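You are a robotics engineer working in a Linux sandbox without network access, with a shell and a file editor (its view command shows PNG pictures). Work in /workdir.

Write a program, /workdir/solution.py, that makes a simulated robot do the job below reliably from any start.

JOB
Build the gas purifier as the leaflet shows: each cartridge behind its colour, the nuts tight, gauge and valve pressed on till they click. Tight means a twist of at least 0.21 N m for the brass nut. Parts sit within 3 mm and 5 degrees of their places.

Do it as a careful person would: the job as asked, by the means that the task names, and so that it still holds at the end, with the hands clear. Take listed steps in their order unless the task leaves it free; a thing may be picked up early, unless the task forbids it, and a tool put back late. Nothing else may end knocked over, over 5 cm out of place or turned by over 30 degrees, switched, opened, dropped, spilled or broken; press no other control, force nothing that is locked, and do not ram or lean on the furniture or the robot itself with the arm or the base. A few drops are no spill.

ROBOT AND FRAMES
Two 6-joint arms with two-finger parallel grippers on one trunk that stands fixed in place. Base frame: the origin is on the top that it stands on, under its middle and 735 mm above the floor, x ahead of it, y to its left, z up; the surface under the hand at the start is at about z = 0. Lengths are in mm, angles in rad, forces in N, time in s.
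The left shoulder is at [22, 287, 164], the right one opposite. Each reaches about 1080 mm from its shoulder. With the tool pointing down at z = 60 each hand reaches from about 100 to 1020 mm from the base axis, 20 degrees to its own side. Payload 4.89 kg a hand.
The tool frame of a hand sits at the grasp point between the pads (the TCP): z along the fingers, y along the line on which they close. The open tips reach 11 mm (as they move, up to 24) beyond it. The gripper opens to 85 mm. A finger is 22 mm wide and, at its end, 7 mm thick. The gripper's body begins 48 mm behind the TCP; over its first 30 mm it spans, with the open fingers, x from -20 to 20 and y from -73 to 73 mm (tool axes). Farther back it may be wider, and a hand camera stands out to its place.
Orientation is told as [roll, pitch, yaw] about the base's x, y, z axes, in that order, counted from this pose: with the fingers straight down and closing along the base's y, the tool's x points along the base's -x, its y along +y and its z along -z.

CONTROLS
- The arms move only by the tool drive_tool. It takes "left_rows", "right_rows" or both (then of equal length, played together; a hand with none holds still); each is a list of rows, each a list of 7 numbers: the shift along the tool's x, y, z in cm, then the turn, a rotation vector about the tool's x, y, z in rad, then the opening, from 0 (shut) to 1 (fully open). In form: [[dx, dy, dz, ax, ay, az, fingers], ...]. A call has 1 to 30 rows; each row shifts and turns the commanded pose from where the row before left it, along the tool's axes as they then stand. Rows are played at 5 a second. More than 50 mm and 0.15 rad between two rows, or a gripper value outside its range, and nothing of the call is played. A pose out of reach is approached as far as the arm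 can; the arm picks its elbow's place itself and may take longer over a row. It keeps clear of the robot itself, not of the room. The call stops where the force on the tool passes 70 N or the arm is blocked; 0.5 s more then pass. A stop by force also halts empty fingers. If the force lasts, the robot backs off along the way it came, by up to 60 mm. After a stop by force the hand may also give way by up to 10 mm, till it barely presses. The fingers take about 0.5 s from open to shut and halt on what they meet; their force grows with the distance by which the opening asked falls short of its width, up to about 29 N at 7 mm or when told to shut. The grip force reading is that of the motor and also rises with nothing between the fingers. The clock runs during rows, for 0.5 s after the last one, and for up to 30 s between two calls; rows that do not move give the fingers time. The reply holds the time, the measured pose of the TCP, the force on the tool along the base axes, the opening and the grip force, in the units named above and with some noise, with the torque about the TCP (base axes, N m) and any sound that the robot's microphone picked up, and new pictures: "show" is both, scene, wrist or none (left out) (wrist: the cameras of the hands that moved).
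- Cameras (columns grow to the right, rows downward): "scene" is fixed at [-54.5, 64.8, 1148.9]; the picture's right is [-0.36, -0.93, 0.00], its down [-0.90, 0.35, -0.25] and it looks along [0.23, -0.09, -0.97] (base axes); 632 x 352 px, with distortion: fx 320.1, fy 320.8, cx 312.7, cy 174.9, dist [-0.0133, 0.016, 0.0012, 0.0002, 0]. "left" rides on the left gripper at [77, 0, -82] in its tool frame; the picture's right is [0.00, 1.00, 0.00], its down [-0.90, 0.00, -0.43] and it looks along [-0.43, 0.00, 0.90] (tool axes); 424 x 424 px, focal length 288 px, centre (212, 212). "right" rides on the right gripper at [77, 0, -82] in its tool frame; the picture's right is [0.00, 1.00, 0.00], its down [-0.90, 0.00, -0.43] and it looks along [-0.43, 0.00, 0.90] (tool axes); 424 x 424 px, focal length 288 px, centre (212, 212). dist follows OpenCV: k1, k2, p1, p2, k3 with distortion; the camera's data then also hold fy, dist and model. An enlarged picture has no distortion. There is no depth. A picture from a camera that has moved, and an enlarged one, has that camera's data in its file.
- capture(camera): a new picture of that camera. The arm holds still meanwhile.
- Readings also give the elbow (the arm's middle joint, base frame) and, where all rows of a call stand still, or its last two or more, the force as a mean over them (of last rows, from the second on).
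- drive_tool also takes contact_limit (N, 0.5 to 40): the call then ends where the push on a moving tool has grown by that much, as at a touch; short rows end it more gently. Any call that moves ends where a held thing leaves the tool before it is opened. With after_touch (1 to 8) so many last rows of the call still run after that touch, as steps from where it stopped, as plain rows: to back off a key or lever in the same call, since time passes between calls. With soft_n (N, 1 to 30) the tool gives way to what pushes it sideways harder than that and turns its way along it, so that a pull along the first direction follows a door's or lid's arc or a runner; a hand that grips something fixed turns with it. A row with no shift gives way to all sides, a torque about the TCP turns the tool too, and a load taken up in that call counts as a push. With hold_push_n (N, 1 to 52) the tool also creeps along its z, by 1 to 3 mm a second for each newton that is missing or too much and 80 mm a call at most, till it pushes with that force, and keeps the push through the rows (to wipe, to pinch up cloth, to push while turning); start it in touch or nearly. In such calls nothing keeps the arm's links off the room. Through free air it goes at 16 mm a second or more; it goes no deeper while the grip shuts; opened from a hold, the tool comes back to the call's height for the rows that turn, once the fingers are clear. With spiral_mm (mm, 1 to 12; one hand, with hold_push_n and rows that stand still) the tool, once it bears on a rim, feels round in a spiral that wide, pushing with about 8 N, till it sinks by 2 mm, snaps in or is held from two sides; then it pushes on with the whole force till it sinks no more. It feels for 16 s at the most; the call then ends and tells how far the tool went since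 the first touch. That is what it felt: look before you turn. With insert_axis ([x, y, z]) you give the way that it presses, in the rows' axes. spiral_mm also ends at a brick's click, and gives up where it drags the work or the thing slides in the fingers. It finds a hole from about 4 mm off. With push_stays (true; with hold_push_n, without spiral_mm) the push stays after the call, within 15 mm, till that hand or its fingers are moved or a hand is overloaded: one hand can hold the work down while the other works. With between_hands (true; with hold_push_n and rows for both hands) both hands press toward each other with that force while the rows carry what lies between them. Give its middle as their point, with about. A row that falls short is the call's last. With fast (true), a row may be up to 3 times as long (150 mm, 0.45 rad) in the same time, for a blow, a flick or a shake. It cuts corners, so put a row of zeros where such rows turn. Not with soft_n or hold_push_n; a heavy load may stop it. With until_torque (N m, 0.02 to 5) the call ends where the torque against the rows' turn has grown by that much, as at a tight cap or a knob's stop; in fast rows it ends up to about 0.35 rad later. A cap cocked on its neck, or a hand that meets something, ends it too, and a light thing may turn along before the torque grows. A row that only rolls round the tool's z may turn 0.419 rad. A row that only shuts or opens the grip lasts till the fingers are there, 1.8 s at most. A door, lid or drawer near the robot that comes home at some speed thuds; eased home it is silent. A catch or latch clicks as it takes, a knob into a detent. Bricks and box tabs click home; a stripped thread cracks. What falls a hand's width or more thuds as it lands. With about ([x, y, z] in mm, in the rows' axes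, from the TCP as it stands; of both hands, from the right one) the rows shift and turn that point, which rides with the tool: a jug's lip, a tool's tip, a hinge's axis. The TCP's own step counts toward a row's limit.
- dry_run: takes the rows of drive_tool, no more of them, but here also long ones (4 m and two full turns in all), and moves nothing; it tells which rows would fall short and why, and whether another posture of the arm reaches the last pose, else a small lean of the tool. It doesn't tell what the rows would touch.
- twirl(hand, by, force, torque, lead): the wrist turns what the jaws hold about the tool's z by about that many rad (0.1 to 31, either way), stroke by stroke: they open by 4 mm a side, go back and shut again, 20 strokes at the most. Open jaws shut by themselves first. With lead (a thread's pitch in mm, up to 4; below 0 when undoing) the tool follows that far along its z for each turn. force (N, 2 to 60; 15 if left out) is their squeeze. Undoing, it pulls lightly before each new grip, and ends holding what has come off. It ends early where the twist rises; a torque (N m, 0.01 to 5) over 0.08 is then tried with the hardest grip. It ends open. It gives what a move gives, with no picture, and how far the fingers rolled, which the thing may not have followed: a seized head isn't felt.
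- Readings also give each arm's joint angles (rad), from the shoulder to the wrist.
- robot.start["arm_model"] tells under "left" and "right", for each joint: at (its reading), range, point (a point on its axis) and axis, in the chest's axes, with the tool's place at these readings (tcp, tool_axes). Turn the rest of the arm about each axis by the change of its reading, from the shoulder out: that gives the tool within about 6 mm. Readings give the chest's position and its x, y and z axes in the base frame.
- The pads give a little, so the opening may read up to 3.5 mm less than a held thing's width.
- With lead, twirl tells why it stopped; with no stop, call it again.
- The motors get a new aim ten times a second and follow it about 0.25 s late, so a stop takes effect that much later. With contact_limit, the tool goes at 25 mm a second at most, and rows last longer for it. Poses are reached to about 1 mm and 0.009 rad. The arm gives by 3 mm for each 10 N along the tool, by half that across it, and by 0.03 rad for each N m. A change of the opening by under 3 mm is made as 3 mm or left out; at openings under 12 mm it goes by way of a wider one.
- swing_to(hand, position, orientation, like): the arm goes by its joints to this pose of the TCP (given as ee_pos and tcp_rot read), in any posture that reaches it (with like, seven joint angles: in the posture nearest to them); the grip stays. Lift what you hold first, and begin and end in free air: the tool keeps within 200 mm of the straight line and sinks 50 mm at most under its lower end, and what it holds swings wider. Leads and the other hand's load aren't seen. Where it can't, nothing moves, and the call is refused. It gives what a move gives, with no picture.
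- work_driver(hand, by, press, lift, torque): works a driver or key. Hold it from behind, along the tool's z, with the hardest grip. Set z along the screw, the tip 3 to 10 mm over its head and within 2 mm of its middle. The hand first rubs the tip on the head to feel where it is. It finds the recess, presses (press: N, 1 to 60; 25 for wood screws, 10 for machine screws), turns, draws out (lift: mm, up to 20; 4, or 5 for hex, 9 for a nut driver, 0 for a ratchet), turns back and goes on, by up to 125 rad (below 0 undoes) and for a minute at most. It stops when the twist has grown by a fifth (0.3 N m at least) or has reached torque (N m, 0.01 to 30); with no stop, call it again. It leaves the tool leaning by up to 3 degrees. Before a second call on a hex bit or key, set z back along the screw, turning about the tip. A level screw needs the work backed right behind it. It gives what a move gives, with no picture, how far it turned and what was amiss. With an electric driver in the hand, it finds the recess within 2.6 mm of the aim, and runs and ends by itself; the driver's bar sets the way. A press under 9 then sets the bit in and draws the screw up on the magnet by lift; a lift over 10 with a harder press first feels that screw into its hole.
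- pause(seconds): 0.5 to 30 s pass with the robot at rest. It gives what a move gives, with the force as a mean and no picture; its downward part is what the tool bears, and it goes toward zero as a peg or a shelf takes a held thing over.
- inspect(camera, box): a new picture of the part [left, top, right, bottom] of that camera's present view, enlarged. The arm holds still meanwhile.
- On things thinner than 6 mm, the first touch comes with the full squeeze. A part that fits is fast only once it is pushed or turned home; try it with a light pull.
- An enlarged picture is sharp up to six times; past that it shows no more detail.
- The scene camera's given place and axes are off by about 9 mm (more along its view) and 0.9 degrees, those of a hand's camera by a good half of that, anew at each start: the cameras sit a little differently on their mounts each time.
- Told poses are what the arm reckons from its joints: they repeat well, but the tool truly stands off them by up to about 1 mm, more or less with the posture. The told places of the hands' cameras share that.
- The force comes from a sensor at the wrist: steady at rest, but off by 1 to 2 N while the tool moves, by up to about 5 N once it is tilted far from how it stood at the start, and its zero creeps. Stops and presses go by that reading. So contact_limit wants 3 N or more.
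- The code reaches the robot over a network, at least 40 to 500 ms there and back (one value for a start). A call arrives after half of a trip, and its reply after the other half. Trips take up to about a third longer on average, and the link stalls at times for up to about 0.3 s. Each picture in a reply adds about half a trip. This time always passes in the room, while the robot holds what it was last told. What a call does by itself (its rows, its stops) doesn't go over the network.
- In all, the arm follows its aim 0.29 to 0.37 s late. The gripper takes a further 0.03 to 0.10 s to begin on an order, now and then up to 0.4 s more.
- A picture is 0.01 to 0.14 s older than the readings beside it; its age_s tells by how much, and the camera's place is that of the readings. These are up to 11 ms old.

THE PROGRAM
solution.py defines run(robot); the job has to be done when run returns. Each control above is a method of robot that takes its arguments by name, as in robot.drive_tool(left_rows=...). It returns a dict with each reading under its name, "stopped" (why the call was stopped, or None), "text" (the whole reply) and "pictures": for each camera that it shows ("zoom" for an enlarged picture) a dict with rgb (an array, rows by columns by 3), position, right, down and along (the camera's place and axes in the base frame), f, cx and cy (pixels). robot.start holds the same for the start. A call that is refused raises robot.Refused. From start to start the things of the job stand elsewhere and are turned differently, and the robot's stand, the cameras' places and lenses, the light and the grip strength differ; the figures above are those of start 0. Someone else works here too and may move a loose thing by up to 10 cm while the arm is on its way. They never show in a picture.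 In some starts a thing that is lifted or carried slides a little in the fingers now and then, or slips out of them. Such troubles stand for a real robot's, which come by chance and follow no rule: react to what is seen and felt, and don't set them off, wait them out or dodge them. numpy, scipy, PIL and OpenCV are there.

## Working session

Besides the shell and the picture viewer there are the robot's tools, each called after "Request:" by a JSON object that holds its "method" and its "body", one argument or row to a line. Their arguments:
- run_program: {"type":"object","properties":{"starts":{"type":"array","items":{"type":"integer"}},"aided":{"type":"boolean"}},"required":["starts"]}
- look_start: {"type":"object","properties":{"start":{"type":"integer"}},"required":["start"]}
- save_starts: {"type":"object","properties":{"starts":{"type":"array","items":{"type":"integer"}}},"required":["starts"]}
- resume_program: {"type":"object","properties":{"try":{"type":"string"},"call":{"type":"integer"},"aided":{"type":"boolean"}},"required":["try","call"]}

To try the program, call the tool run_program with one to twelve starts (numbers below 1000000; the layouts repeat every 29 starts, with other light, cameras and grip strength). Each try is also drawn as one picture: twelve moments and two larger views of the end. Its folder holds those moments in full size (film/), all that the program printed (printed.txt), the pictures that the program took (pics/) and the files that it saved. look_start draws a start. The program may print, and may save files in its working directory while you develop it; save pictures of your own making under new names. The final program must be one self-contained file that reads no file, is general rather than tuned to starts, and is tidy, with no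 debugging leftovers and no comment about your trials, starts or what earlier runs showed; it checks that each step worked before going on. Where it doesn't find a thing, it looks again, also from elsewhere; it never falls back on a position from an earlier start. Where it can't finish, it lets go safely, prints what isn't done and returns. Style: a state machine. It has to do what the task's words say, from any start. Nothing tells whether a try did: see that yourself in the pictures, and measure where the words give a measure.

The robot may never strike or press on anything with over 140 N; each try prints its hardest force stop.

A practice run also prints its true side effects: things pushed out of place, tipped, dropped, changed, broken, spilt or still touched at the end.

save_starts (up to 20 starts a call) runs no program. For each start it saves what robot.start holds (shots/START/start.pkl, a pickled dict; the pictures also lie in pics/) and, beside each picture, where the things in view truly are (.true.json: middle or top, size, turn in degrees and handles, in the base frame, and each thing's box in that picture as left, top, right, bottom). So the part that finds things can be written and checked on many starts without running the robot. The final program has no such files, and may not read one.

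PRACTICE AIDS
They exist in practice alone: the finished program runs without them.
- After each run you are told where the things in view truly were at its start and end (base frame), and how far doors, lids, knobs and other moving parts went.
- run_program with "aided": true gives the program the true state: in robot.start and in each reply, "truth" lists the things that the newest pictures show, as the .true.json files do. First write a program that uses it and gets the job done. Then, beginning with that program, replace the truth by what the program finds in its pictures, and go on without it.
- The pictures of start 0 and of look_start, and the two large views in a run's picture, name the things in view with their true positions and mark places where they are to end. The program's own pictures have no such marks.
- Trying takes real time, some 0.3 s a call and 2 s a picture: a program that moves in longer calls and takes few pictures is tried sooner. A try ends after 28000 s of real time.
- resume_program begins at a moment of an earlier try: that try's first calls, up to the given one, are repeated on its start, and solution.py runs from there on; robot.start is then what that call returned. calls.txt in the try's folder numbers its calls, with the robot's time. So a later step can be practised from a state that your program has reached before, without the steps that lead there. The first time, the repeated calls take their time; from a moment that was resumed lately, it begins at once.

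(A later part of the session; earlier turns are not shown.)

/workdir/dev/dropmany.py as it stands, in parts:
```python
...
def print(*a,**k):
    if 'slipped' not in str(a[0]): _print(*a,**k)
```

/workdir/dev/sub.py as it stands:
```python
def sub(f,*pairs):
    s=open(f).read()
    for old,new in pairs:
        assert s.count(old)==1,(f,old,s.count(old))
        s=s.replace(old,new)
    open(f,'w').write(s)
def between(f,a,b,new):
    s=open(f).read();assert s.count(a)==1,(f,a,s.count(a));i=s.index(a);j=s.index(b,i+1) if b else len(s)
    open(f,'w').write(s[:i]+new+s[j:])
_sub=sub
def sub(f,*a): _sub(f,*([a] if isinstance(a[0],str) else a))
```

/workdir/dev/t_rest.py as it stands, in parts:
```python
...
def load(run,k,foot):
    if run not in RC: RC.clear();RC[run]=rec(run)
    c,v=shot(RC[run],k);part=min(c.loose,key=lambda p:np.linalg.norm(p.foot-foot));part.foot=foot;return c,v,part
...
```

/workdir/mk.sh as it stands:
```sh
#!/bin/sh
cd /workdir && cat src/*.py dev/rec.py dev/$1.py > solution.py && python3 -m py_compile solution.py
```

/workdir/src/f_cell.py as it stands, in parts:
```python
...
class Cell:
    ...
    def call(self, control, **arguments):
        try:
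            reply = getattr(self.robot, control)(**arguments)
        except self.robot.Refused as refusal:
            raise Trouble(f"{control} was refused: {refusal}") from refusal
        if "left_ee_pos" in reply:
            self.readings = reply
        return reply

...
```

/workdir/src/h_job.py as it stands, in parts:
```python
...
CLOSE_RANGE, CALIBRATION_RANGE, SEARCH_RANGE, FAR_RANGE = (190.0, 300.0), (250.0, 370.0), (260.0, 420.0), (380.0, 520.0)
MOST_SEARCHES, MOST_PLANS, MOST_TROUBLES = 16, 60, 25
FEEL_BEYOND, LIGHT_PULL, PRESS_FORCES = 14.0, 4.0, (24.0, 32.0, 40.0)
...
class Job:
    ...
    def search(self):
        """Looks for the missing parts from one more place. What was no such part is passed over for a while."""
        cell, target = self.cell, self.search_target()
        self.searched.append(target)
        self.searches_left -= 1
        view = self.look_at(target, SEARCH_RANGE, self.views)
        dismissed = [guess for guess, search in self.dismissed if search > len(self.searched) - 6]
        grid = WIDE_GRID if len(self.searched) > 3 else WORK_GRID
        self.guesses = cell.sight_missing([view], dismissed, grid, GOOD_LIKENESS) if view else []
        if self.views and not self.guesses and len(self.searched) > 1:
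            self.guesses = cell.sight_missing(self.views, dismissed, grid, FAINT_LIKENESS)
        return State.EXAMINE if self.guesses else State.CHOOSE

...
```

```bash
cd /workdir && cat dev/rec.py dev/full.py dev/drop.py dev/dropmany.py; cat dev/an.py; cat dev/rl.py
```

```text
import pickle,time,traceback,resource
SHOTS=[];TAG=[''];NC=[0];TRUTH={};STATES=[]
_log=open('log.txt','w')
def LOG(*a): print(*a,file=_log,flush=True)
def R(x,n=1): return np.round(np.array(x,float),n).tolist()
_call=Cell.call
def _rec(s,name,**kw):
    r=_call(s,name,**kw);NC[0]+=1
    ex=[l for l in r['text'].split('\n') if not l.startswith(('t:','left_','right_','chest','truth','taken','head pan','hardest','stops so','stopped')) and 'joints allow' not in l]
    if name in('capture','inspect'):
        p=dict(list(r['pictures'].values())[0]);arm=s.arms[kw['camera']]
        p.update(tag=TAG[0],call=NC[0],cam=kw['camera'],read={k:v for k,v in s.readings.items() if k.startswith(('left','right'))},truth=r.get('truth'),t=s.readings['t'],err=arm.mount_error.copy(),held=arm.held and (arm.held.kind.name,arm.held.foot.copy(),arm.held.axis.copy()))
        p['rgb']=cv2.imencode('.png',np.asarray(p['rgb'],np.uint8))[1]
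        SHOTS.append(p);TRUTH['last']=r.get('truth')
    elif ex or (r['stopped'] and 'as much as was asked' not in r['stopped']): LOG('    ',NC[0],name,r.get('t'),(r['stopped'] or '')[:160],ex)
    return r
Cell.call=_rec
def P(p): return None if p is None else f"{p.kind.name.split()[0] if p.kind.name.split()[0] not in('brass','relief') else p.kind.name.split()[1]}{R(p.foot)}{'' if p.axis[2]>.9999 else R(p.axis,3)}"
def snapshot(j):
    c=j.cell;m=c.manifold;pp=lambda L:[(p.kind.name,p.foot.copy(),p.axis.copy()) for p in L]
    return dict(call=NC[0],read={k:v for k,v in c.readings.items() if k.startswith(('left','right','t')) and k not in('text','truth')},loose=pp(c.loose),fitted=pp(c.fitted),lost=pp(c.lost),boards=[dict(vars(b)) for b in c.boards],man=m and (m.values.copy(),{h:v.copy() for h,v in m.by_hand.items()}),
      err={h:a.mount_error.copy() for h,a in c.arms.items()},work=list(c.work_places),outposts=list(c.outposts),bare=None if c.bare_table is None else c.bare_table.astype(np.float16),steps=j.steps and [[(s.kind.name,s.spot,s.done) for s in st] for st in j.steps],shunned=list(j.shunned),floor=c.floor)
def _wrap(name):
    f=getattr(Job,name)
    def g(j):
        TAG[0]=name;t=time.process_time();n=NC[0];t0=j.cell.readings['t'];ns=len(SHOTS);nl=len(j.cell.loose)
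        if name=='choose': STATES.append(snapshot(j))
        try: r=f(j)
        except Trouble as e:
            LOG(f'{n} t{t0:.0f} {name} TROUBLE {e}');raise
        c=j.cell;pl=j.plan;x=''
        if name=='survey': x=f"views {len(j.views)} man {R(c.manifold.values,2)} boards {[(R(b.place[:2],0),R(b.yaw,2)) for b in c.boards]} "+' '.join(P(p) for p in c.loose)+f' missing {[k.name for k in c.missing()]}'
        if name=='calibrate': x=f"{[R(v,3) for v in c.manifold.by_hand.values()]} {[s.kind.name for s in j.steps[0]]}"
        if name=='search': x=f"target {R(j.searched[-1],0)} guesses {[P(g) for g in j.guesses]} missing {[k.name for k in c.missing()]}"
        if name=='examine': x=f"found {P(c.loose[-1])} {near_truth(c.loose[-1])}" if len(c.loose)>nl else f'dismissed {P(j.dismissed[-1][0])} {near_truth(j.dismissed[-1][0])}'
        if name=='choose' and pl: x=f"#{len(STATES)-1} {P(pl.part)} {pl.arm.name} park {pl.parking[0]:.2f} pick z{R(pl.pick.axes[:,2],2)} r{pl.pick.room:.0f}/{pl.place.room:.0f} -> {pl.seat.spot if pl.seat else P(pl.hold.out_of(pl.place.position,pl.place.axes))}"
        if name=='approach': x=P(pl.part)+(f' lost {[P(p) for p in c.lost]}' if r is State.CHOOSE else '')
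        if name in('grasp','carry'): x=f"{P(pl.arm.held)} open {pl.arm.opening:.1f}"
        if name in('lower','press','thread'): x=f"{P(pl.arm.carried())} F{R(pl.arm.reading('force'))}"
        LOG(f'{n} t{t0:.0f} s{ns} {name}>{r.name} cpu{time.process_time()-t:.0f} {x}');return r
    setattr(Job,name,g)
for _s in State:
    if _s is not State.DONE: _wrap(_s.name.lower())
def near_truth(p):
    T=[t for t in TRUTH.get('last') or [] if p.kind.name.split()[-1] in t['name'] and 'centre' in t]
    t=min(T,key=lambda t:np.linalg.norm(np.array(t['centre'])-p.middle),default=None)
    return '' if t is None else f"err {R(p.middle-t['centre'])} tilt {t.get('tilt')}"
_fp=fit_part;SH=[0]
def fit_part(*a):
    r=_fp(*a);SH[0]=r[1];return r
def _logged(name):
    f=globals()[name]
    def g(view,part,*a):
        r=f(view,part,*a);LOG('      ',f's{len(SHOTS)-1}',name,'None' if r is None else f"d{R(r.foot-part.foot)} ax{R(r.axis-part.axis,3)}",f'sh{SH[0]:.2f}',near_truth(part),'|',near_truth(r) if r else '');return r
    globals()[name]=g
for _n in('measure_resting','measure_seated'): _logged(_n)
_gm=Grip.measure
def _m(g,v):
    r=_gm(g,v);a,b=g.held.out_of(v.tool_place,v.tool_axes),r and r.out_of(v.tool_place,v.tool_axes)
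    LOG('      ',f's{len(SHOTS)-1}','measure_held','None' if r is None else f"d{R(b.middle-a.middle)} ax{R(b.axis-a.axis,3)}",'sh1.0',near_truth(a),'|',near_truth(b) if r else '');return r
Grip.measure=_m
_feel=Arm.feel
def _f(a,*k):
    r=_feel(a,*k)
    if a.held: LOG('       feel',r,P(a.carried()),R(a.reading('force')))
    return r
Arm.feel=_f
_run=run
def run(robot):
    try: _run(robot)
    except Exception: print(traceback.format_exc()[-1500:]);LOG(traceback.format_exc())
    finally: LOG('rss',resource.getrusage(0).ru_maxrss//1024,'cpu',int(time.process_time()));pickle.dump(dict(shots=SHOTS,states=STATES,start={k:v for k,v in robot.start.items() if k not in('pictures',)}),open('rec.pkl','wb'))

# dev only: lets go of some parts on the way, to exercise the recovery
_rng=np.random.default_rng();DROPS={'n':0,'seen':set()}
DROP_P={'cartridge':.12,'sleeve':.12,'lid':.25,'nut':.25,'gauge':.6,'valve':.5}
_follow=Arm.follow
def _df(arm,legs):
    if TAG[0]=='carry' and arm.held and arm.asked_opening==0 and DROPS['n']<5:
        name=arm.held.kind.name.split()[-1]
        if name not in DROPS['seen'] and _rng.random()<DROP_P[name]:
            DROPS['seen'].add(name);DROPS['n']+=1
            play=arm.play
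            def p(rows,**o):
                del arm.play
                k=int(_rng.integers(0,len(rows)));rows=[list(r) for r in rows[:k+3]]
                for r in rows[k:]: r[6]=min(1.,(2*arm.held.kind.radius+14)/85)
                arm.asked_opening=1;arm.play(rows);arm.asked_opening=0
                LOG('   DROP',name,k,R(arm.position));return arm.set_opening(0)
            arm.play=p
    return _follow(arm,legs)
Arm.follow=_df
_search=Job.search
def _ds(j):
    r=_search(j);T=TRUTH.get('last') or []
    LOG('      truth',[(t['name'].split()[-1],t['centre'],t.get('tilt')) for t in T if 'centre' in t and any(k.name.split()[-1] in t['name'] for k in ALL_PARTS) and not any(np.linalg.norm(p.middle-t['centre'])<6 for p in j.cell.fitted+j.cell.loose[:-1])])
    return r
Job.search=_ds
# dev only: never fits anything; lets go of each part on its way to the seat, and finds it again
_rng=np.random.default_rng();D=dict(n=0,kind=None,armed=True,gone=[]);MOST_TROUBLES=999;MOST_PLANS=999;MOST_SEARCHES=10
POOL=[GAUGE]*3+[VALVE,NUT,NUT,LID,LID,SLEEVE,SLEEVE]+list(CARTRIDGES.values())[:2]
_follow=Arm.follow
def _df(arm,legs):
    if TAG[0]=='carry' and arm.held and arm.asked_opening==0 and D['job'].plan.seat and D['armed']:
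        name=arm.held.kind.name.split()[-1];D['armed']=False;D['n']+=1;D['dropped']=True
        def p(rows,**o):
            del arm.play
            k=int(_rng.integers(0,max(len(rows)-2,1)));rows=[list(r) for r in rows[:k+3]]
            for r in rows[k:]: r[6]=min(1.,(2*arm.held.kind.radius+14)/85)
            arm.asked_opening=1;arm.play(rows);arm.asked_opening=0
            LOG('   DROP',name,k,R(arm.position));return arm.set_opening(0)
        arm.play=p
    return _follow(arm,legs)
Arm.follow=_df
_choose=Job.choose
def tr(j):
    T=TRUTH.get('last') or []
    return [(t['name'].split()[-1],t['centre'],t.get('tilt')) for t in T if 'centre' in t and t.get('tilt') is not None and any(k.name.split()[-1] in t['name'] for k in ALL_PARTS) and not any(np.linalg.norm(p.middle-t['centre'])<9 for p in j.cell.fitted+j.cell.loose)]
def _dc(j):
    D['job']=j;c=j.cell
    if j.steps is None or (c.missing() and j.searches_left>0): return _choose(j)
    if c.missing():
        print('NOT FOUND',[k.name for k in c.missing()]);LOG('NOT FOUND',[k.name for k in c.missing()])
        for k in c.missing(): ALL_PARTS.remove(k)
        c.lost=[]
    if D.pop('dropped',False): D['part']=c.loose[-1] if c.loose[-1].kind is D['kind'] else None;D['fresh']=False;D['n_plans']=0
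    while True:
        if D.get('part') is None:
            if D['n']>=NDROP or c.readings['t']>2200: return State.WITHDRAW
            D['kind']=POOL[_rng.integers(len(POOL))];L=[p for p in c.loose if p.kind is D['kind'] and not any(flat_distance(p.middle,g)<15 for g in D['gone'])]
            if not L: D['n']+=.1;continue
            D['part']=L[_rng.integers(len(L))];D['fresh']=True;D['n_plans']=0
        if D['part'] not in c.loose: D['part']=next((p for p in c.loose[::-1] if p.kind is D['kind']),None)
        if D['part'] is None: continue
        part=D['part'];spot={GAUGE:GAUGE_PORT,VALVE:RELIEF_PORT}.get(part.kind) or RODS[_rng.integers(3)];seat=Seat(part.kind,spot)
        j.steps=[[seat]];ONLY[0]=part;r=_choose(j);D['n_plans']+=1
        if r is State.WITHDRAW or D['n_plans']>8:
            print('NO PLAN',P(part));LOG('NO PLAN',P(part),len(STATES)-1);D['gone'].append(part.middle);D['part']=None;continue
        if j.plan.seat and not D['fresh'] and not D.get('counted'): print('ok',part.kind.name.split()[-1],end='; ');LOG('RECOVERED');D['part']=None;continue
        D['armed']=True;return r
ONLY=[None];NDROP=12
def _np(self,seats):
    pairs=[(ONLY[0],seats[0])];plan=best_of(self.fits(*pairs[0]))
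    if plan is None or plan.pick.room<AMPLE_ROOM:
        move=self.relay(*pairs[0])
        if move and (plan is None or move.room>plan.room+4): return move
    return plan or best_of(self.clearings(pairs))
Planner.next_plan=_np
Job.choose=_dc
def _ver(j):
    j.cell.lose(Part.resting(j.plan.part.kind,j.plan.place.position,UP));return State.CHOOSE
Job.verify=_ver
_search=Job.search
def _ds(j):
    r=_search(j);LOG('      truth',tr(j));return r
Job.search=_ds
_print=print
def print(*a,**k):
    if 'slipped' not in str(a[0]): _print(*a,**k)
"""anomalies of runs: python dev/an.py 023"""
import os,sys,re,glob,ast
for d in sorted(glob.glob(f'runs/{sys.argv[1]}*'),key=lambda s:int(s.split('start')[-1])):
    try: L=open(d+'/log.txt').read().split('\n')
    except OSError: continue
    print('==',d,L[-3].split()[1] if len(L)>2 else '',L[-2] if len(L)>2 else '');L=L[:-2]
    out=[]
    for l in L:
        s=l.strip()
        m=re.match(r's\d+ measure_(\w+) (None|d(\[.*?\]) ax(\[.*?\])) sh([\d.]+)(.*)',s)
        if m:
            errs=[ast.literal_eval(e) for e in re.findall(r'err (\[.*?\])',m[6])];tl=re.findall(r'tilt (\d+)',m[6])
            bad=m[2]=='None' or float(m[5])<0.42
            if m[2]!='None':
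                dd=max(map(abs,ast.literal_eval(m[3])))
                bad|=dd>(6 if m[1]=='resting' else 2.0)
                if errs: bad|=max(map(abs,errs[-1]))>1.7 or (m[1]!='resting' and (max(map(abs,errs[0]))>1.7 or int(tl[0])in range(3,80)))
            if bad: out.append('   '+s.replace('measure_','').replace(' ax[0.0, 0.0, 0.0]','').replace(', ',','))
            continue
        if s.startswith('feel True') or 'twirl' in s and ('torque asked' in s or "['fingers rolled" in s or '[]' in s) or 'heard: snap' in s: continue
        if re.match(r'\d+ t\d+ s\d+ ',s):
            st=s.split()[3];cpu=int(s.split()[4][3:])
            if st in('search>CHOOSE','approach>CHOOSE','verify>LOWER') or st.startswith('recover') or cpu>45 or (st=='choose>APPROACH' and (' left ' in s or not s.endswith(')') or min(map(int,re.search(r' r(\d+)/(\d+)',s).groups()))<8) and len(sys.argv)>2) or st=='choose>WITHDRAW': out.append(s.replace(', ',',')[:170])
            continue
        if s: out.append(s.replace('; the commanded pose is now the measured one','').replace(', ',',')[:200])
    seen={};out=[o for o in out if seen.setdefault(k:=re.sub(r"[-\d.]+","",o),[]).append(1) or len(seen[k])<=int(os.environ.get("N",3))]
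    print("\n".join(out))
exec(open('dev/off.py').read())
KINDS={k.name:k for k in ALL_PARTS}
def rec(run): return pickle.load(open(f'runs/{run}/rec.pkl','rb'))
def restore(c,s,read=True):
    pp=lambda L:[Part(KINDS[n],f.copy(),a.copy()) for n,f,a in L]
    c.loose,c.fitted,c.lost=pp(s['loose']),pp(s['fitted']),pp(s['lost']);c.boards=[Board(**b) for b in s['boards']]
    c.manifold=Manifold(s['man'][0]);c.manifold.by_hand=s['man'][1]
    for h in HANDS: c.arms[h].mount_error=s['err'][h]
    c.work_places=[];c.surroundings=None;c.outposts=list(s.get('outposts',[]));c.widen_work_area(s['work']);c.bare_table=s['bare'].astype(float);c.floor=s['floor']
    if read: c.readings=s['read']
    return s['steps'] and [[Seat(KINDS[n],sp,d) for n,sp,d in st] for st in s['steps']]
def cell_at(R,k):
    r=FakeRobot.__new__(FakeRobot);r.start=R['start'];c=Cell(r);c.steps=restore(c,R['states'][k]);return c
def shot(R,k):
    p=dict(R['shots'][k]);p['rgb']=cv2.imdecode(p['rgb'],1)
    c=cell_at(R,max([i for i,s in enumerate(R['states']) if s['call']<p['call']] or [0]))
    c.arms[p['cam']].mount_error=p['err'];c.arms[p['cam']].held=p['held'] and Part(KINDS[p['held'][0]],*p['held'][1:]);v=fview(c,p)
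    v.held=p['held'] and Part(KINDS[p['held'][0]],*p['held'][1:]).out_of(v.tool_place,v.tool_axes)
    return c,v
def true_part(v,part):
    T=[t for t in v.pic['truth'] or [] if part.kind.name.split()[-1] in t['name'] and 'centre' in t]
    return min(T,key=lambda t:np.linalg.norm(np.array(t['centre'])-part.middle),default=None)
def show(v,part=None,k=1.4):
    if part is None: return draw(v,np.zeros((0,3)),k=k)
    F=frame_of(part.axis);e=part_edges(part.kind,(v.place-part.foot)@F)
    return draw(v,part.foot+e.points@F.T,k=k)
```

```bash
cd /workdir && python3 - <<'E'
import sys;sys.path.insert(0,'dev')
from sub import sub
sub('src/h_job.py',("MOST_SEARCHES, MOST_PLANS, MOST_TROUBLES = 16, 60, 25","MOST_SEARCHES, MOST_PLANS, MOST_TROUBLES = 28, 60, 25"),("len(self.searched) - 6]","len(self.searched) - 8]"))
E
grep -n "DROP\|slipped\|search\|examine" runs/034_start204/log.txt | head -60; cat src/c_view.py
```

```text
9:78 t194 grasp TROUBLE the carbon cartridge slipped out of the fingers
12:87 t209 s37 search>CHOOSE cpu0 target [353.0, 242.0, 25.0] guesses [] missing ['carbon cartridge']
14:89 t210 s38 search>CHOOSE cpu1 target [353.0, 242.0, 25.0] guesses [] missing ['carbon cartridge']
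16:91 t215 s39 search>CHOOSE cpu1 target [480.0, 328.0, 25.0] guesses [] missing ['carbon cartridge']
18:93 t219 s40 search>CHOOSE cpu1 target [288.0, 392.0, 25.0] guesses [] missing ['carbon cartridge']
20:96 t230 s41 search>CHOOSE cpu1 target [480.0, 104.0, 25.0] guesses [] missing ['carbon cartridge']
22:98 t233 s42 search>CHOOSE cpu1 target [192.0, 136.0, 25.0] guesses [] missing ['carbon cartridge']
24:100 t238 s43 search>EXAMINE cpu1 target [160.0, 392.0, 25.0] guesses ['carbon[-52.0, 574.5, 0.0]'] missing ['carbon cartridge']
25:102 t243 s44 examine>CHOOSE cpu0 dismissed carbon[-52.0, 574.5, 0.0] err [-250.0, 236.5, 0.0] tilt 0
27:104 t253 s44 search>CHOOSE cpu1 target [608.0, 296.0, 25.0] guesses [] missing ['carbon cartridge']
29:106 t258 s45 search>CHOOSE cpu1 target [320.0, 552.0, 25.0] guesses [] missing ['carbon cartridge']
31:109 t272 s46 search>CHOOSE cpu1 target [480.0, -56.0, 25.0] guesses [] missing ['carbon cartridge']
33:111 t278 s47 search>CHOOSE cpu1 target [128.0, 8.0, 25.0] guesses [] missing ['carbon cartridge']
35:113 t285 s48 search>CHOOSE cpu1 target [704.0, 136.0, 25.0] guesses [] missing ['carbon cartridge']
37:115 t291 s49 search>EXAMINE cpu1 target [0.0, 136.0, 25.0] guesses ['carbon[-72.0, 131.0, 0.0]'] missing ['carbon cartridge']
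38:118 t305 s50 examine>CHOOSE cpu4 dismissed carbon[-72.0, 131.0, 0.0] err [-270.0, -207.0, 0.0] tilt 0
40:124 t330 s52 search>CHOOSE cpu2 target [576.0, 552.0, 25.0] guesses [] missing ['carbon cartridge']
42:126 t336 s53 search>EXAMINE cpu1 target [224.0, -120.0, 25.0] guesses ['carbon[-79.5, 562.0, 15.0][0.0, 1.0, 0.0]'] missing ['carbon cartridge']
43:129 t346 s54 examine>CHOOSE cpu0 dismissed carbon[-79.5, 562.0, 15.0][0.0, 1.0, 0.0] err [-165.5, -339.0, 0.0] tilt 90
45:130 t351 s54 search>CHOOSE cpu1 target [64.0, -56.0, 25.0] guesses [] missing ['carbon cartridge']
47:133 t362 s55 search>EXAMINE cpu2 target [768.0, 328.0, 25.0] guesses ['carbon[794.6, 471.7, 15.0][-0.383, 0.924, 0.0]'] missing ['carbon cartridge']
48:136 t376 s56 examine>CHOOSE cpu0 dismissed carbon[794.6, 471.7, 15.0][-0.383, 0.924, 0.0] err [445.5, 9.5, -27.0] tilt 0
50:137 t384 s56 search>EXAMINE cpu1 target [64.0, 616.0, 25.0] guesses ['carbon[737.5, 555.5, 0.0]'] missing ['carbon cartridge']
51:137 t384 s56 examine>CHOOSE cpu0 dismissed carbon[737.5, 555.5, 0.0] err [404.5, 54.5, 0.0] tilt 0
67:163 t438 s62 search>CHOOSE cpu1 target [384.0, 328.0, 25.0] guesses [] missing ['carbon cartridge']
69:166 t447 s63 search>CHOOSE cpu1 target [480.0, 232.0, 25.0] guesses [] missing ['carbon cartridge']
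85:190 t503 s70 search>CHOOSE cpu1 target [416.0, 168.0, 25.0] guesses [] missing ['carbon cartridge']
87:193 t511 s71 search>EXAMINE cpu1 target [256.0, 296.0, 25.0] guesses ['carbon[538.5, 423.0, 0.0]'] missing ['carbon cartridge']
88:196 t520 s72 examine>CHOOSE cpu2 dismissed carbon[538.5, 423.0, 0.0] err [234.5, 314.0, -38.0] tilt 0


# ---------------------------------------------------------------- pictures

LIGHTER = np.array([1.0, 1.0, 1.0]) / 3
YELLOWER = np.array([0.5, 0.5, -1.0])
ANY_STEP = np.zeros(3)


def step_up(value, low, high):
    return np.clip((value - low) / (high - low), 0, 1)


class View:
    """One picture of a hand's camera, with the robot's own parts masked out."""

    def __init__(self, picture, arm, robot_balls):
        self.arm = arm
        self.rgb = np.asarray(picture["rgb"], np.uint8)
        self.size = np.array(self.rgb.shape[1::-1])
        self.focal = float(picture["f"])
        self.centre = np.array([picture["cx"], picture["cy"]]) - 0.5
        told_axes = np.array([picture["right"], picture["down"], picture["along"]], float).T
        self.told_axes = Rotation.from_matrix(told_axes).as_matrix()
        self.tool_place, self.tool_axes = arm.position, self.told_axes @ CAMERA_AXES.T
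        self.told_place = self.tool_place + self.tool_axes @ CAMERA_PLACE
        self.robot_balls = robot_balls
        self.refresh()

    def refresh(self):
        """Takes up the arm's latest estimate of how the camera sits on its mount."""
        self.place, self.axes = self.camera(self.arm.mount_error)
        self.open = ~self.cover(self.robot_balls)
        self.cache = {}

    def camera(self, error):
        return self.told_place + self.told_axes @ error[:3], self.told_axes @ turn(error[3:])

    def project(self, points, error=None):
        place, axes = (self.place, self.axes) if error is None else self.camera(error)
        local = (points - place) @ axes
        return self.centre + self.focal * local[..., :2] / np.maximum(local[..., 2:], 1e-3)

    def rays(self, pixels):
        flat = (np.asarray(pixels, float) - self.centre) / self.focal
        return np.concatenate([flat, np.ones(flat.shape[:-1] + (1,))], -1) @ self.axes.T

    def on_level(self, pixels, z):
        rays = self.rays(pixels)
        return self.place + rays * (z - self.place[2]) / np.minimum(rays[..., 2:], -1e-3)

    def pixel_size(self, point):
        return float((point - self.place) @ self.axes[:, 2]) / self.focal

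    def cover(self, balls):
        """The pixels that these balls hide, where they stand over the table."""
        small = 4
        columns, rows = np.meshgrid(*[(np.arange(n // small) + 0.5) * small - 0.5 for n in self.size])
        rays = unit(self.rays(np.stack([columns, rows], -1))).astype(np.float32)
        offsets = balls[:, :3] - self.place
        squares = dot(offsets, offsets) - balls[:, 3] ** 2
        along, squares = rays @ offsets[squares > 25].T.astype(np.float32), squares[squares > 25].astype(np.float32)
        entry = along - np.sqrt(np.maximum(along ** 2 - squares, 0))
        hit = ((along > np.sqrt(squares)) & (entry * rays[..., 2:] > -self.place[2])).any(-1)
        return cv2.resize(hit.astype(np.float32), tuple(self.size)) > 0.2

    def outline(self, points, grow=0):
        """The pixels inside the convex outline of these points."""
        mask = np.zeros(self.rgb.shape[:2], np.uint8)
        pixels = np.clip(self.project(points), -3e4, 3e4)[(points - self.place) @ self.axes[:, 2] > 5]
        if len(pixels) > 2:
            hull = np.round(cv2.convexHull(pixels.astype(np.float32)) * 16).astype(np.int32)
            cv2.fillConvexPoly(mask, hull, 1, cv2.LINE_8, 4)
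            if grow:
                cv2.polylines(mask, [hull], True, 1, int(2 * grow + 1), cv2.LINE_8, 4)
        return mask > 0

    def without(self, things):
        """The pixels that show neither the robot nor these things."""
        usable = self.open.copy()
        for thing in things:
            usable &= ~self.outline(thing.corners(), 1)
        return usable * np.uint8(255)

    def sample(self, image, pixels):
        """The image's values at these pixels, with masks and bytes as shares of one; zero outside it."""
        flat = np.clip(pixels, -1e4, 1e4).reshape(-1, pixels.shape[-2], 2).astype(np.float32)
        image = image * np.uint8(255) if image.dtype == bool else image
        values = cv2.remap(image, flat, None, cv2.INTER_LINEAR).reshape(pixels.shape[:-1] + image.shape[2:])
        return values / np.float32(255) if image.dtype == np.uint8 else values

    def tones(self):
        """The picture with the table's own colour, light and vignetting divided out."""
        if "tones" not in self.cache:
            rgb = self.rgb.astype(np.float32) + 2
            small = cv2.resize(rgb, None, fx=0.25, fy=0.25, interpolation=cv2.INTER_AREA)
            usable = cv2.resize(self.open.astype(np.float32), small.shape[1::-1]) > 0.99
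            light = small.mean(2)
            bright = usable & (light >= np.percentile(light[usable], 65)) if usable.sum() > 50 else light > 0
            white = np.median(small[bright], 0)
            tint = small / white / (small / white).mean(2, keepdims=True)
            plain = usable & (np.abs(tint - 1).max(2) < 0.035)
            table = np.broadcast_to(white, small.shape)
            for share in (0.62, 0.85, 0.9):
                weight = (plain & (light > share * table.mean(2))).astype(np.float32)[..., None]
                total = cv2.GaussianBlur(small * weight, (0, 0), 9) + 0.01 * white
                table = total / (cv2.GaussianBlur(weight, (0, 0), 9)[..., None] + 0.01)
            self.cache["tones"] = cv2.GaussianBlur(rgb, (0, 0), 0.8) / cv2.resize(table.astype(np.float32), tuple(self.size))
        return self.cache["tones"]

    def colour(self, name):
        """How much each pixel looks like this colour, from 0 to 255."""
        if name not in self.cache:
            self.cache[name] = np.uint8(255 * COLOURS[name](*np.moveaxis(self.tones(), -1, 0)))
        return self.cache[name]


def redness(r, g, b):
    """0 for yellow, 1 for pure red."""
    return (r - g) / np.maximum(r - b, 0.03)


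def warmth(r, g, b):
    return (r - b) / (r + 0.1)


def greyness(r, g, b):
    return step_up((np.maximum(np.maximum(r, g), b) - np.minimum(np.minimum(r, g), b)) / (g + 0.1), 0.16, 0.08)


def cyan(r, g, b):
    return step_up(((g + b) / 2 - r) / (g + 0.1), 0.012, 0.05)


COLOURS = {
    "brass": lambda r, g, b: step_up(warmth(r, g, b), 0.15, 0.35) * step_up(redness(r, g, b), 0.58, 0.45),
    "orange": lambda r, g, b: (step_up(warmth(r, g, b), 0.25, 0.45) * step_up(redness(r, g, b), 0.45, 0.56)
                               * step_up(redness(r, g, b), 0.88, 0.76)),
    "red": lambda r, g, b: step_up(warmth(r, g, b), 0.22, 0.4) * step_up(redness(r, g, b), 0.8, 0.92),
    "blue": lambda r, g, b: step_up((b - (r + g) / 2) / (b + 0.1), 0.2, 0.36),
    "black": lambda r, g, b: step_up(np.maximum(np.maximum(r, g), b), 0.68, 0.5) * step_up(abs(r - b), 0.18, 0.1),
    "clear": lambda r, g, b: cyan(r, g, b) * step_up(g, 0.3, 0.45) * step_up(abs(b - g) / (g + 0.1), 0.2, 0.12),
    "dial": lambda r, g, b: step_up(g, 1.03, 1.09) * greyness(r, g, b),
    "steel": lambda r, g, b: step_up(g, 0.88, 0.78) * step_up(g, 0.3, 0.5) * greyness(r, g, b),
    "table": lambda r, g, b: (step_up(g, 0.45, 0.65) * step_up(g, 1.1, 1.04) * greyness(r, g, b)
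                              * (1 - cyan(r, g, b))),
}


# ---------------------------------------------------------------- fitting edges

@dataclass
class Edges:
    """Points on a thing's visible edges, each with its tangent, outward way and colour step."""
    points: np.ndarray
    tangents: np.ndarray
    outward: np.ndarray
    inside: np.ndarray

    @staticmethod
    def of(points, tangents, outward, inside):
        return Edges(*(np.broadcast_to(np.asarray(a, float), points.shape)
                       for a in (points, tangents, outward, inside)))

    @staticmethod
    def join(pieces):
        return Edges(*(np.vstack(arrays) for arrays in zip(*(vars(p).values() for p in pieces))))

    def where(self, keep):
        return Edges(*(a[keep] for a in vars(self).values()))


def line_edges(start, end, outward, inside, spacing=4.0):
    count = max(int(np.linalg.norm(end - start) / spacing), 2)
    return Edges.of(start + (np.arange(count)[:, None] + 0.5) / count * (end - start), unit(end - start),
                    outward, inside)


def ring_edges(centre, axis, radius, inside, count=48):
    first, second = across(axis)
    angle = np.arange(count)[:, None] * 2 * np.pi / count
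    outward = np.cos(angle) * first + np.sin(angle) * second
    return Edges.of(centre + radius * outward, np.cross(axis, outward), outward, inside)


def facing(edges, eye):
    """How squarely the wall at each edge point faces the eye; below zero it is turned away."""
    return dot(edges.outward, unit(eye - edges.points))


def flank_edges(foot, axis, length, radius, eye, inside, spacing=3.0):
    """The two lines along which a cylinder's wall turns away from the eye."""
    toward = eye - foot - ((eye - foot) @ axis) * axis
    share = radius / max(np.linalg.norm(toward), radius)
    toward, lines = unit(toward), []
    for side in (-1, 1):
        outward = share * toward + side * np.sqrt(1 - share ** 2) * np.cross(axis, toward)
        start = foot + radius * outward
        lines.append(line_edges(start, start + length * axis, outward, inside, spacing))
    return Edges.join(lines).where(np.full(2 * len(lines[0].points), share < 0.7))


def hidden_by(edges, eye, foot, axis, length, radius):
    """Which edge points a cylinder hides from the eye."""
    sight = eye - edges.points
    start, speed = (edges.points - foot) @ axis, sight @ axis
    speed = np.where(np.abs(speed) < 1e-6, 1e-6, speed)
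    first, last = np.clip(np.sort([-start / speed, (length - start) / speed], 0), 0, 1)
    offset, drift = edges.points - foot - start[:, None] * axis, sight - speed[:, None] * axis
    nearest = np.clip(-dot(offset, drift) / np.maximum(dot(drift, drift), 1e-9), first, last)
    return (last > first) & (np.linalg.norm(offset + nearest[:, None] * drift, axis=1) < radius)


@dataclass
class Sighting:
    """Where the edge points of a thing (in its own frame) were found in a view."""
    view: View
    edges: Edges
    pixels: np.ndarray
    normals: np.ndarray
    weights: np.ndarray
    looked_for: int

    def misfit(self, place, axes, error=None):
        return dot(self.view.project(place + self.edges.points @ axes.T, error) - self.pixels, self.normals)


def sight_edges(view, edges, place, axes, reach, usable=None):
    """Looks `reach` pixels to both sides of each edge point for the step in colour."""
    points = place + edges.points @ axes.T
    pixels = view.project(points)
    along = unit(view.project(points + 0.2 * edges.tangents @ axes.T) - pixels)
    normals = along[:, ::-1] * [1, -1]
    normals *= np.sign(dot(normals, view.project(points + 0.2 * edges.outward @ axes.T) - pixels) + 1e-12)[:, None]
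    offsets = np.arange(-reach - 1, reach + 1.01, 0.5)
    lines = pixels[:, None] + offsets[:, None] * normals[:, None]
    seen = np.zeros(len(points), bool)
    if len(points):
        seen = (view.sample(view.open if usable is None else usable, lines) > 0.99).all(1)
    if not seen.any():
        return Sighting(view, edges.where(seen), np.zeros((0, 2)), np.zeros((0, 2)), np.zeros(0), 0)
    lines, along, inside = lines[seen], along[seen], edges.inside[seen]
    profile = np.mean([view.sample(view.tones(), lines + k * along[:, None]) for k in (-1.0, 0.0, 1.0)], 0)
    fall = profile[:, :-2] - profile[:, 2:]
    strength = np.where(inside.any(1)[:, None], dot(fall, inside[:, None]), np.linalg.norm(fall, axis=2) / 1.7)
    offsets = offsets[1:-1]
    peaks = (strength[:, 1:-1] >= strength[:, :-2]) & (strength[:, 1:-1] > strength[:, 2:])
    rating = np.where(peaks, strength[:, 1:-1], -1) * np.exp(-0.5 * (offsets[1:-1] / reach) ** 2)
    best, rows = rating.argmax(1) + 1, np.arange(len(rating))
    before, peak, after = (strength[rows, best + k] for k in (-1, 0, 1))
    found = offsets[best] + 0.25 * (before - after) / np.minimum(before - 2 * peak + after, -1e-9)
    good = (rating.max(1) > 0) & (peak > 0.008)
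    return Sighting(view, edges.where(seen).where(good), (pixels[seen] + found[:, None] * normals[seen])[good],
                    normals[seen][good], np.sqrt(step_up(peak[good], 0.0, 0.06)), int(seen.sum()))


def robust_fit(misfit, start, prior, tolerance):
    """Minimises pixel misfits, with outliers played down, and the `prior` terms in full."""
    values = np.array(start, float)
    for _ in range(6):
        base = misfit(values)
        slopes = np.stack([(misfit(values + 1e-4 * e) - base) / 1e-4 for e in np.eye(len(values))], 1)
        weight = 1 / (1 + (base / tolerance) ** 2)
        pull = prior(values)
        pull_slopes = np.stack([(prior(values + 1e-4 * e) - pull) / 1e-4 for e in np.eye(len(values))], 1)
        values -= np.linalg.lstsq(np.vstack([slopes * weight[:, None], pull_slopes]),
                                  np.concatenate([base * weight, pull]), rcond=None)[0]
    return values


def fit_pose(views, edges_for, pose_of, start, spread, reaches, usable=None):
    """Fits a thing's pose to its edges; gives the parameters and the share of edges that agree."""
    values, agreeing, looked_for = np.array(start, float), 0.0, 0
    for reach in reaches:
        place, axes = pose_of(values)
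        sightings = [sight_edges(view, edges_for((view.place - place) @ axes), place, axes, reach, usable)
                     for view in views]
        looked_for = sum(s.looked_for for s in sightings)
        if sum(len(s.pixels) for s in sightings) < 8:
            return values, 0.0

        def misfit(v):
            pose = pose_of(v)
            return np.concatenate([s.misfit(*pose) * s.weights for s in sightings])

        values = robust_fit(misfit, values, lambda v: (v - start) / spread, max(0.6, reach / 3))
        agreeing = sum((s.weights * (np.abs(s.misfit(*pose_of(values))) < 0.45 * reach)).sum() for s in sightings)
    return values, agreeing / max(looked_for, 1)
```

```bash
cd /workdir && python3 - <<'E'
import pickle
R=pickle.load(open('runs/034_start204/rec.pkl','rb'));print(R['start']['left_ee_pos'],R['start']['right_ee_pos'])
s=open('dev/drop.py').read()
s=s.replace("DROP_P={'cartridge':.12,'sleeve':.12,'lid':.25,'nut':.25,'gauge':.6,'valve':.5}","DROP_P={'cartridge':.4,'sleeve':.4,'lid':.2,'nut':.2,'gauge':.3,'valve':.3}")
s+=f"""
_run2=run
def run(robot):
    if np.linalg.norm(np.array(robot.start['left_ee_pos'])-{list(R['start']['left_ee_pos'])})<1: DROPS['n']=9
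    _run2(robot)
"""
open('dev/mix.py','w').write(s)
E
./mk.sh mix
```

```text
[413.7, 435.1, 316.3] [560.9, 8.8, 344.7]
```

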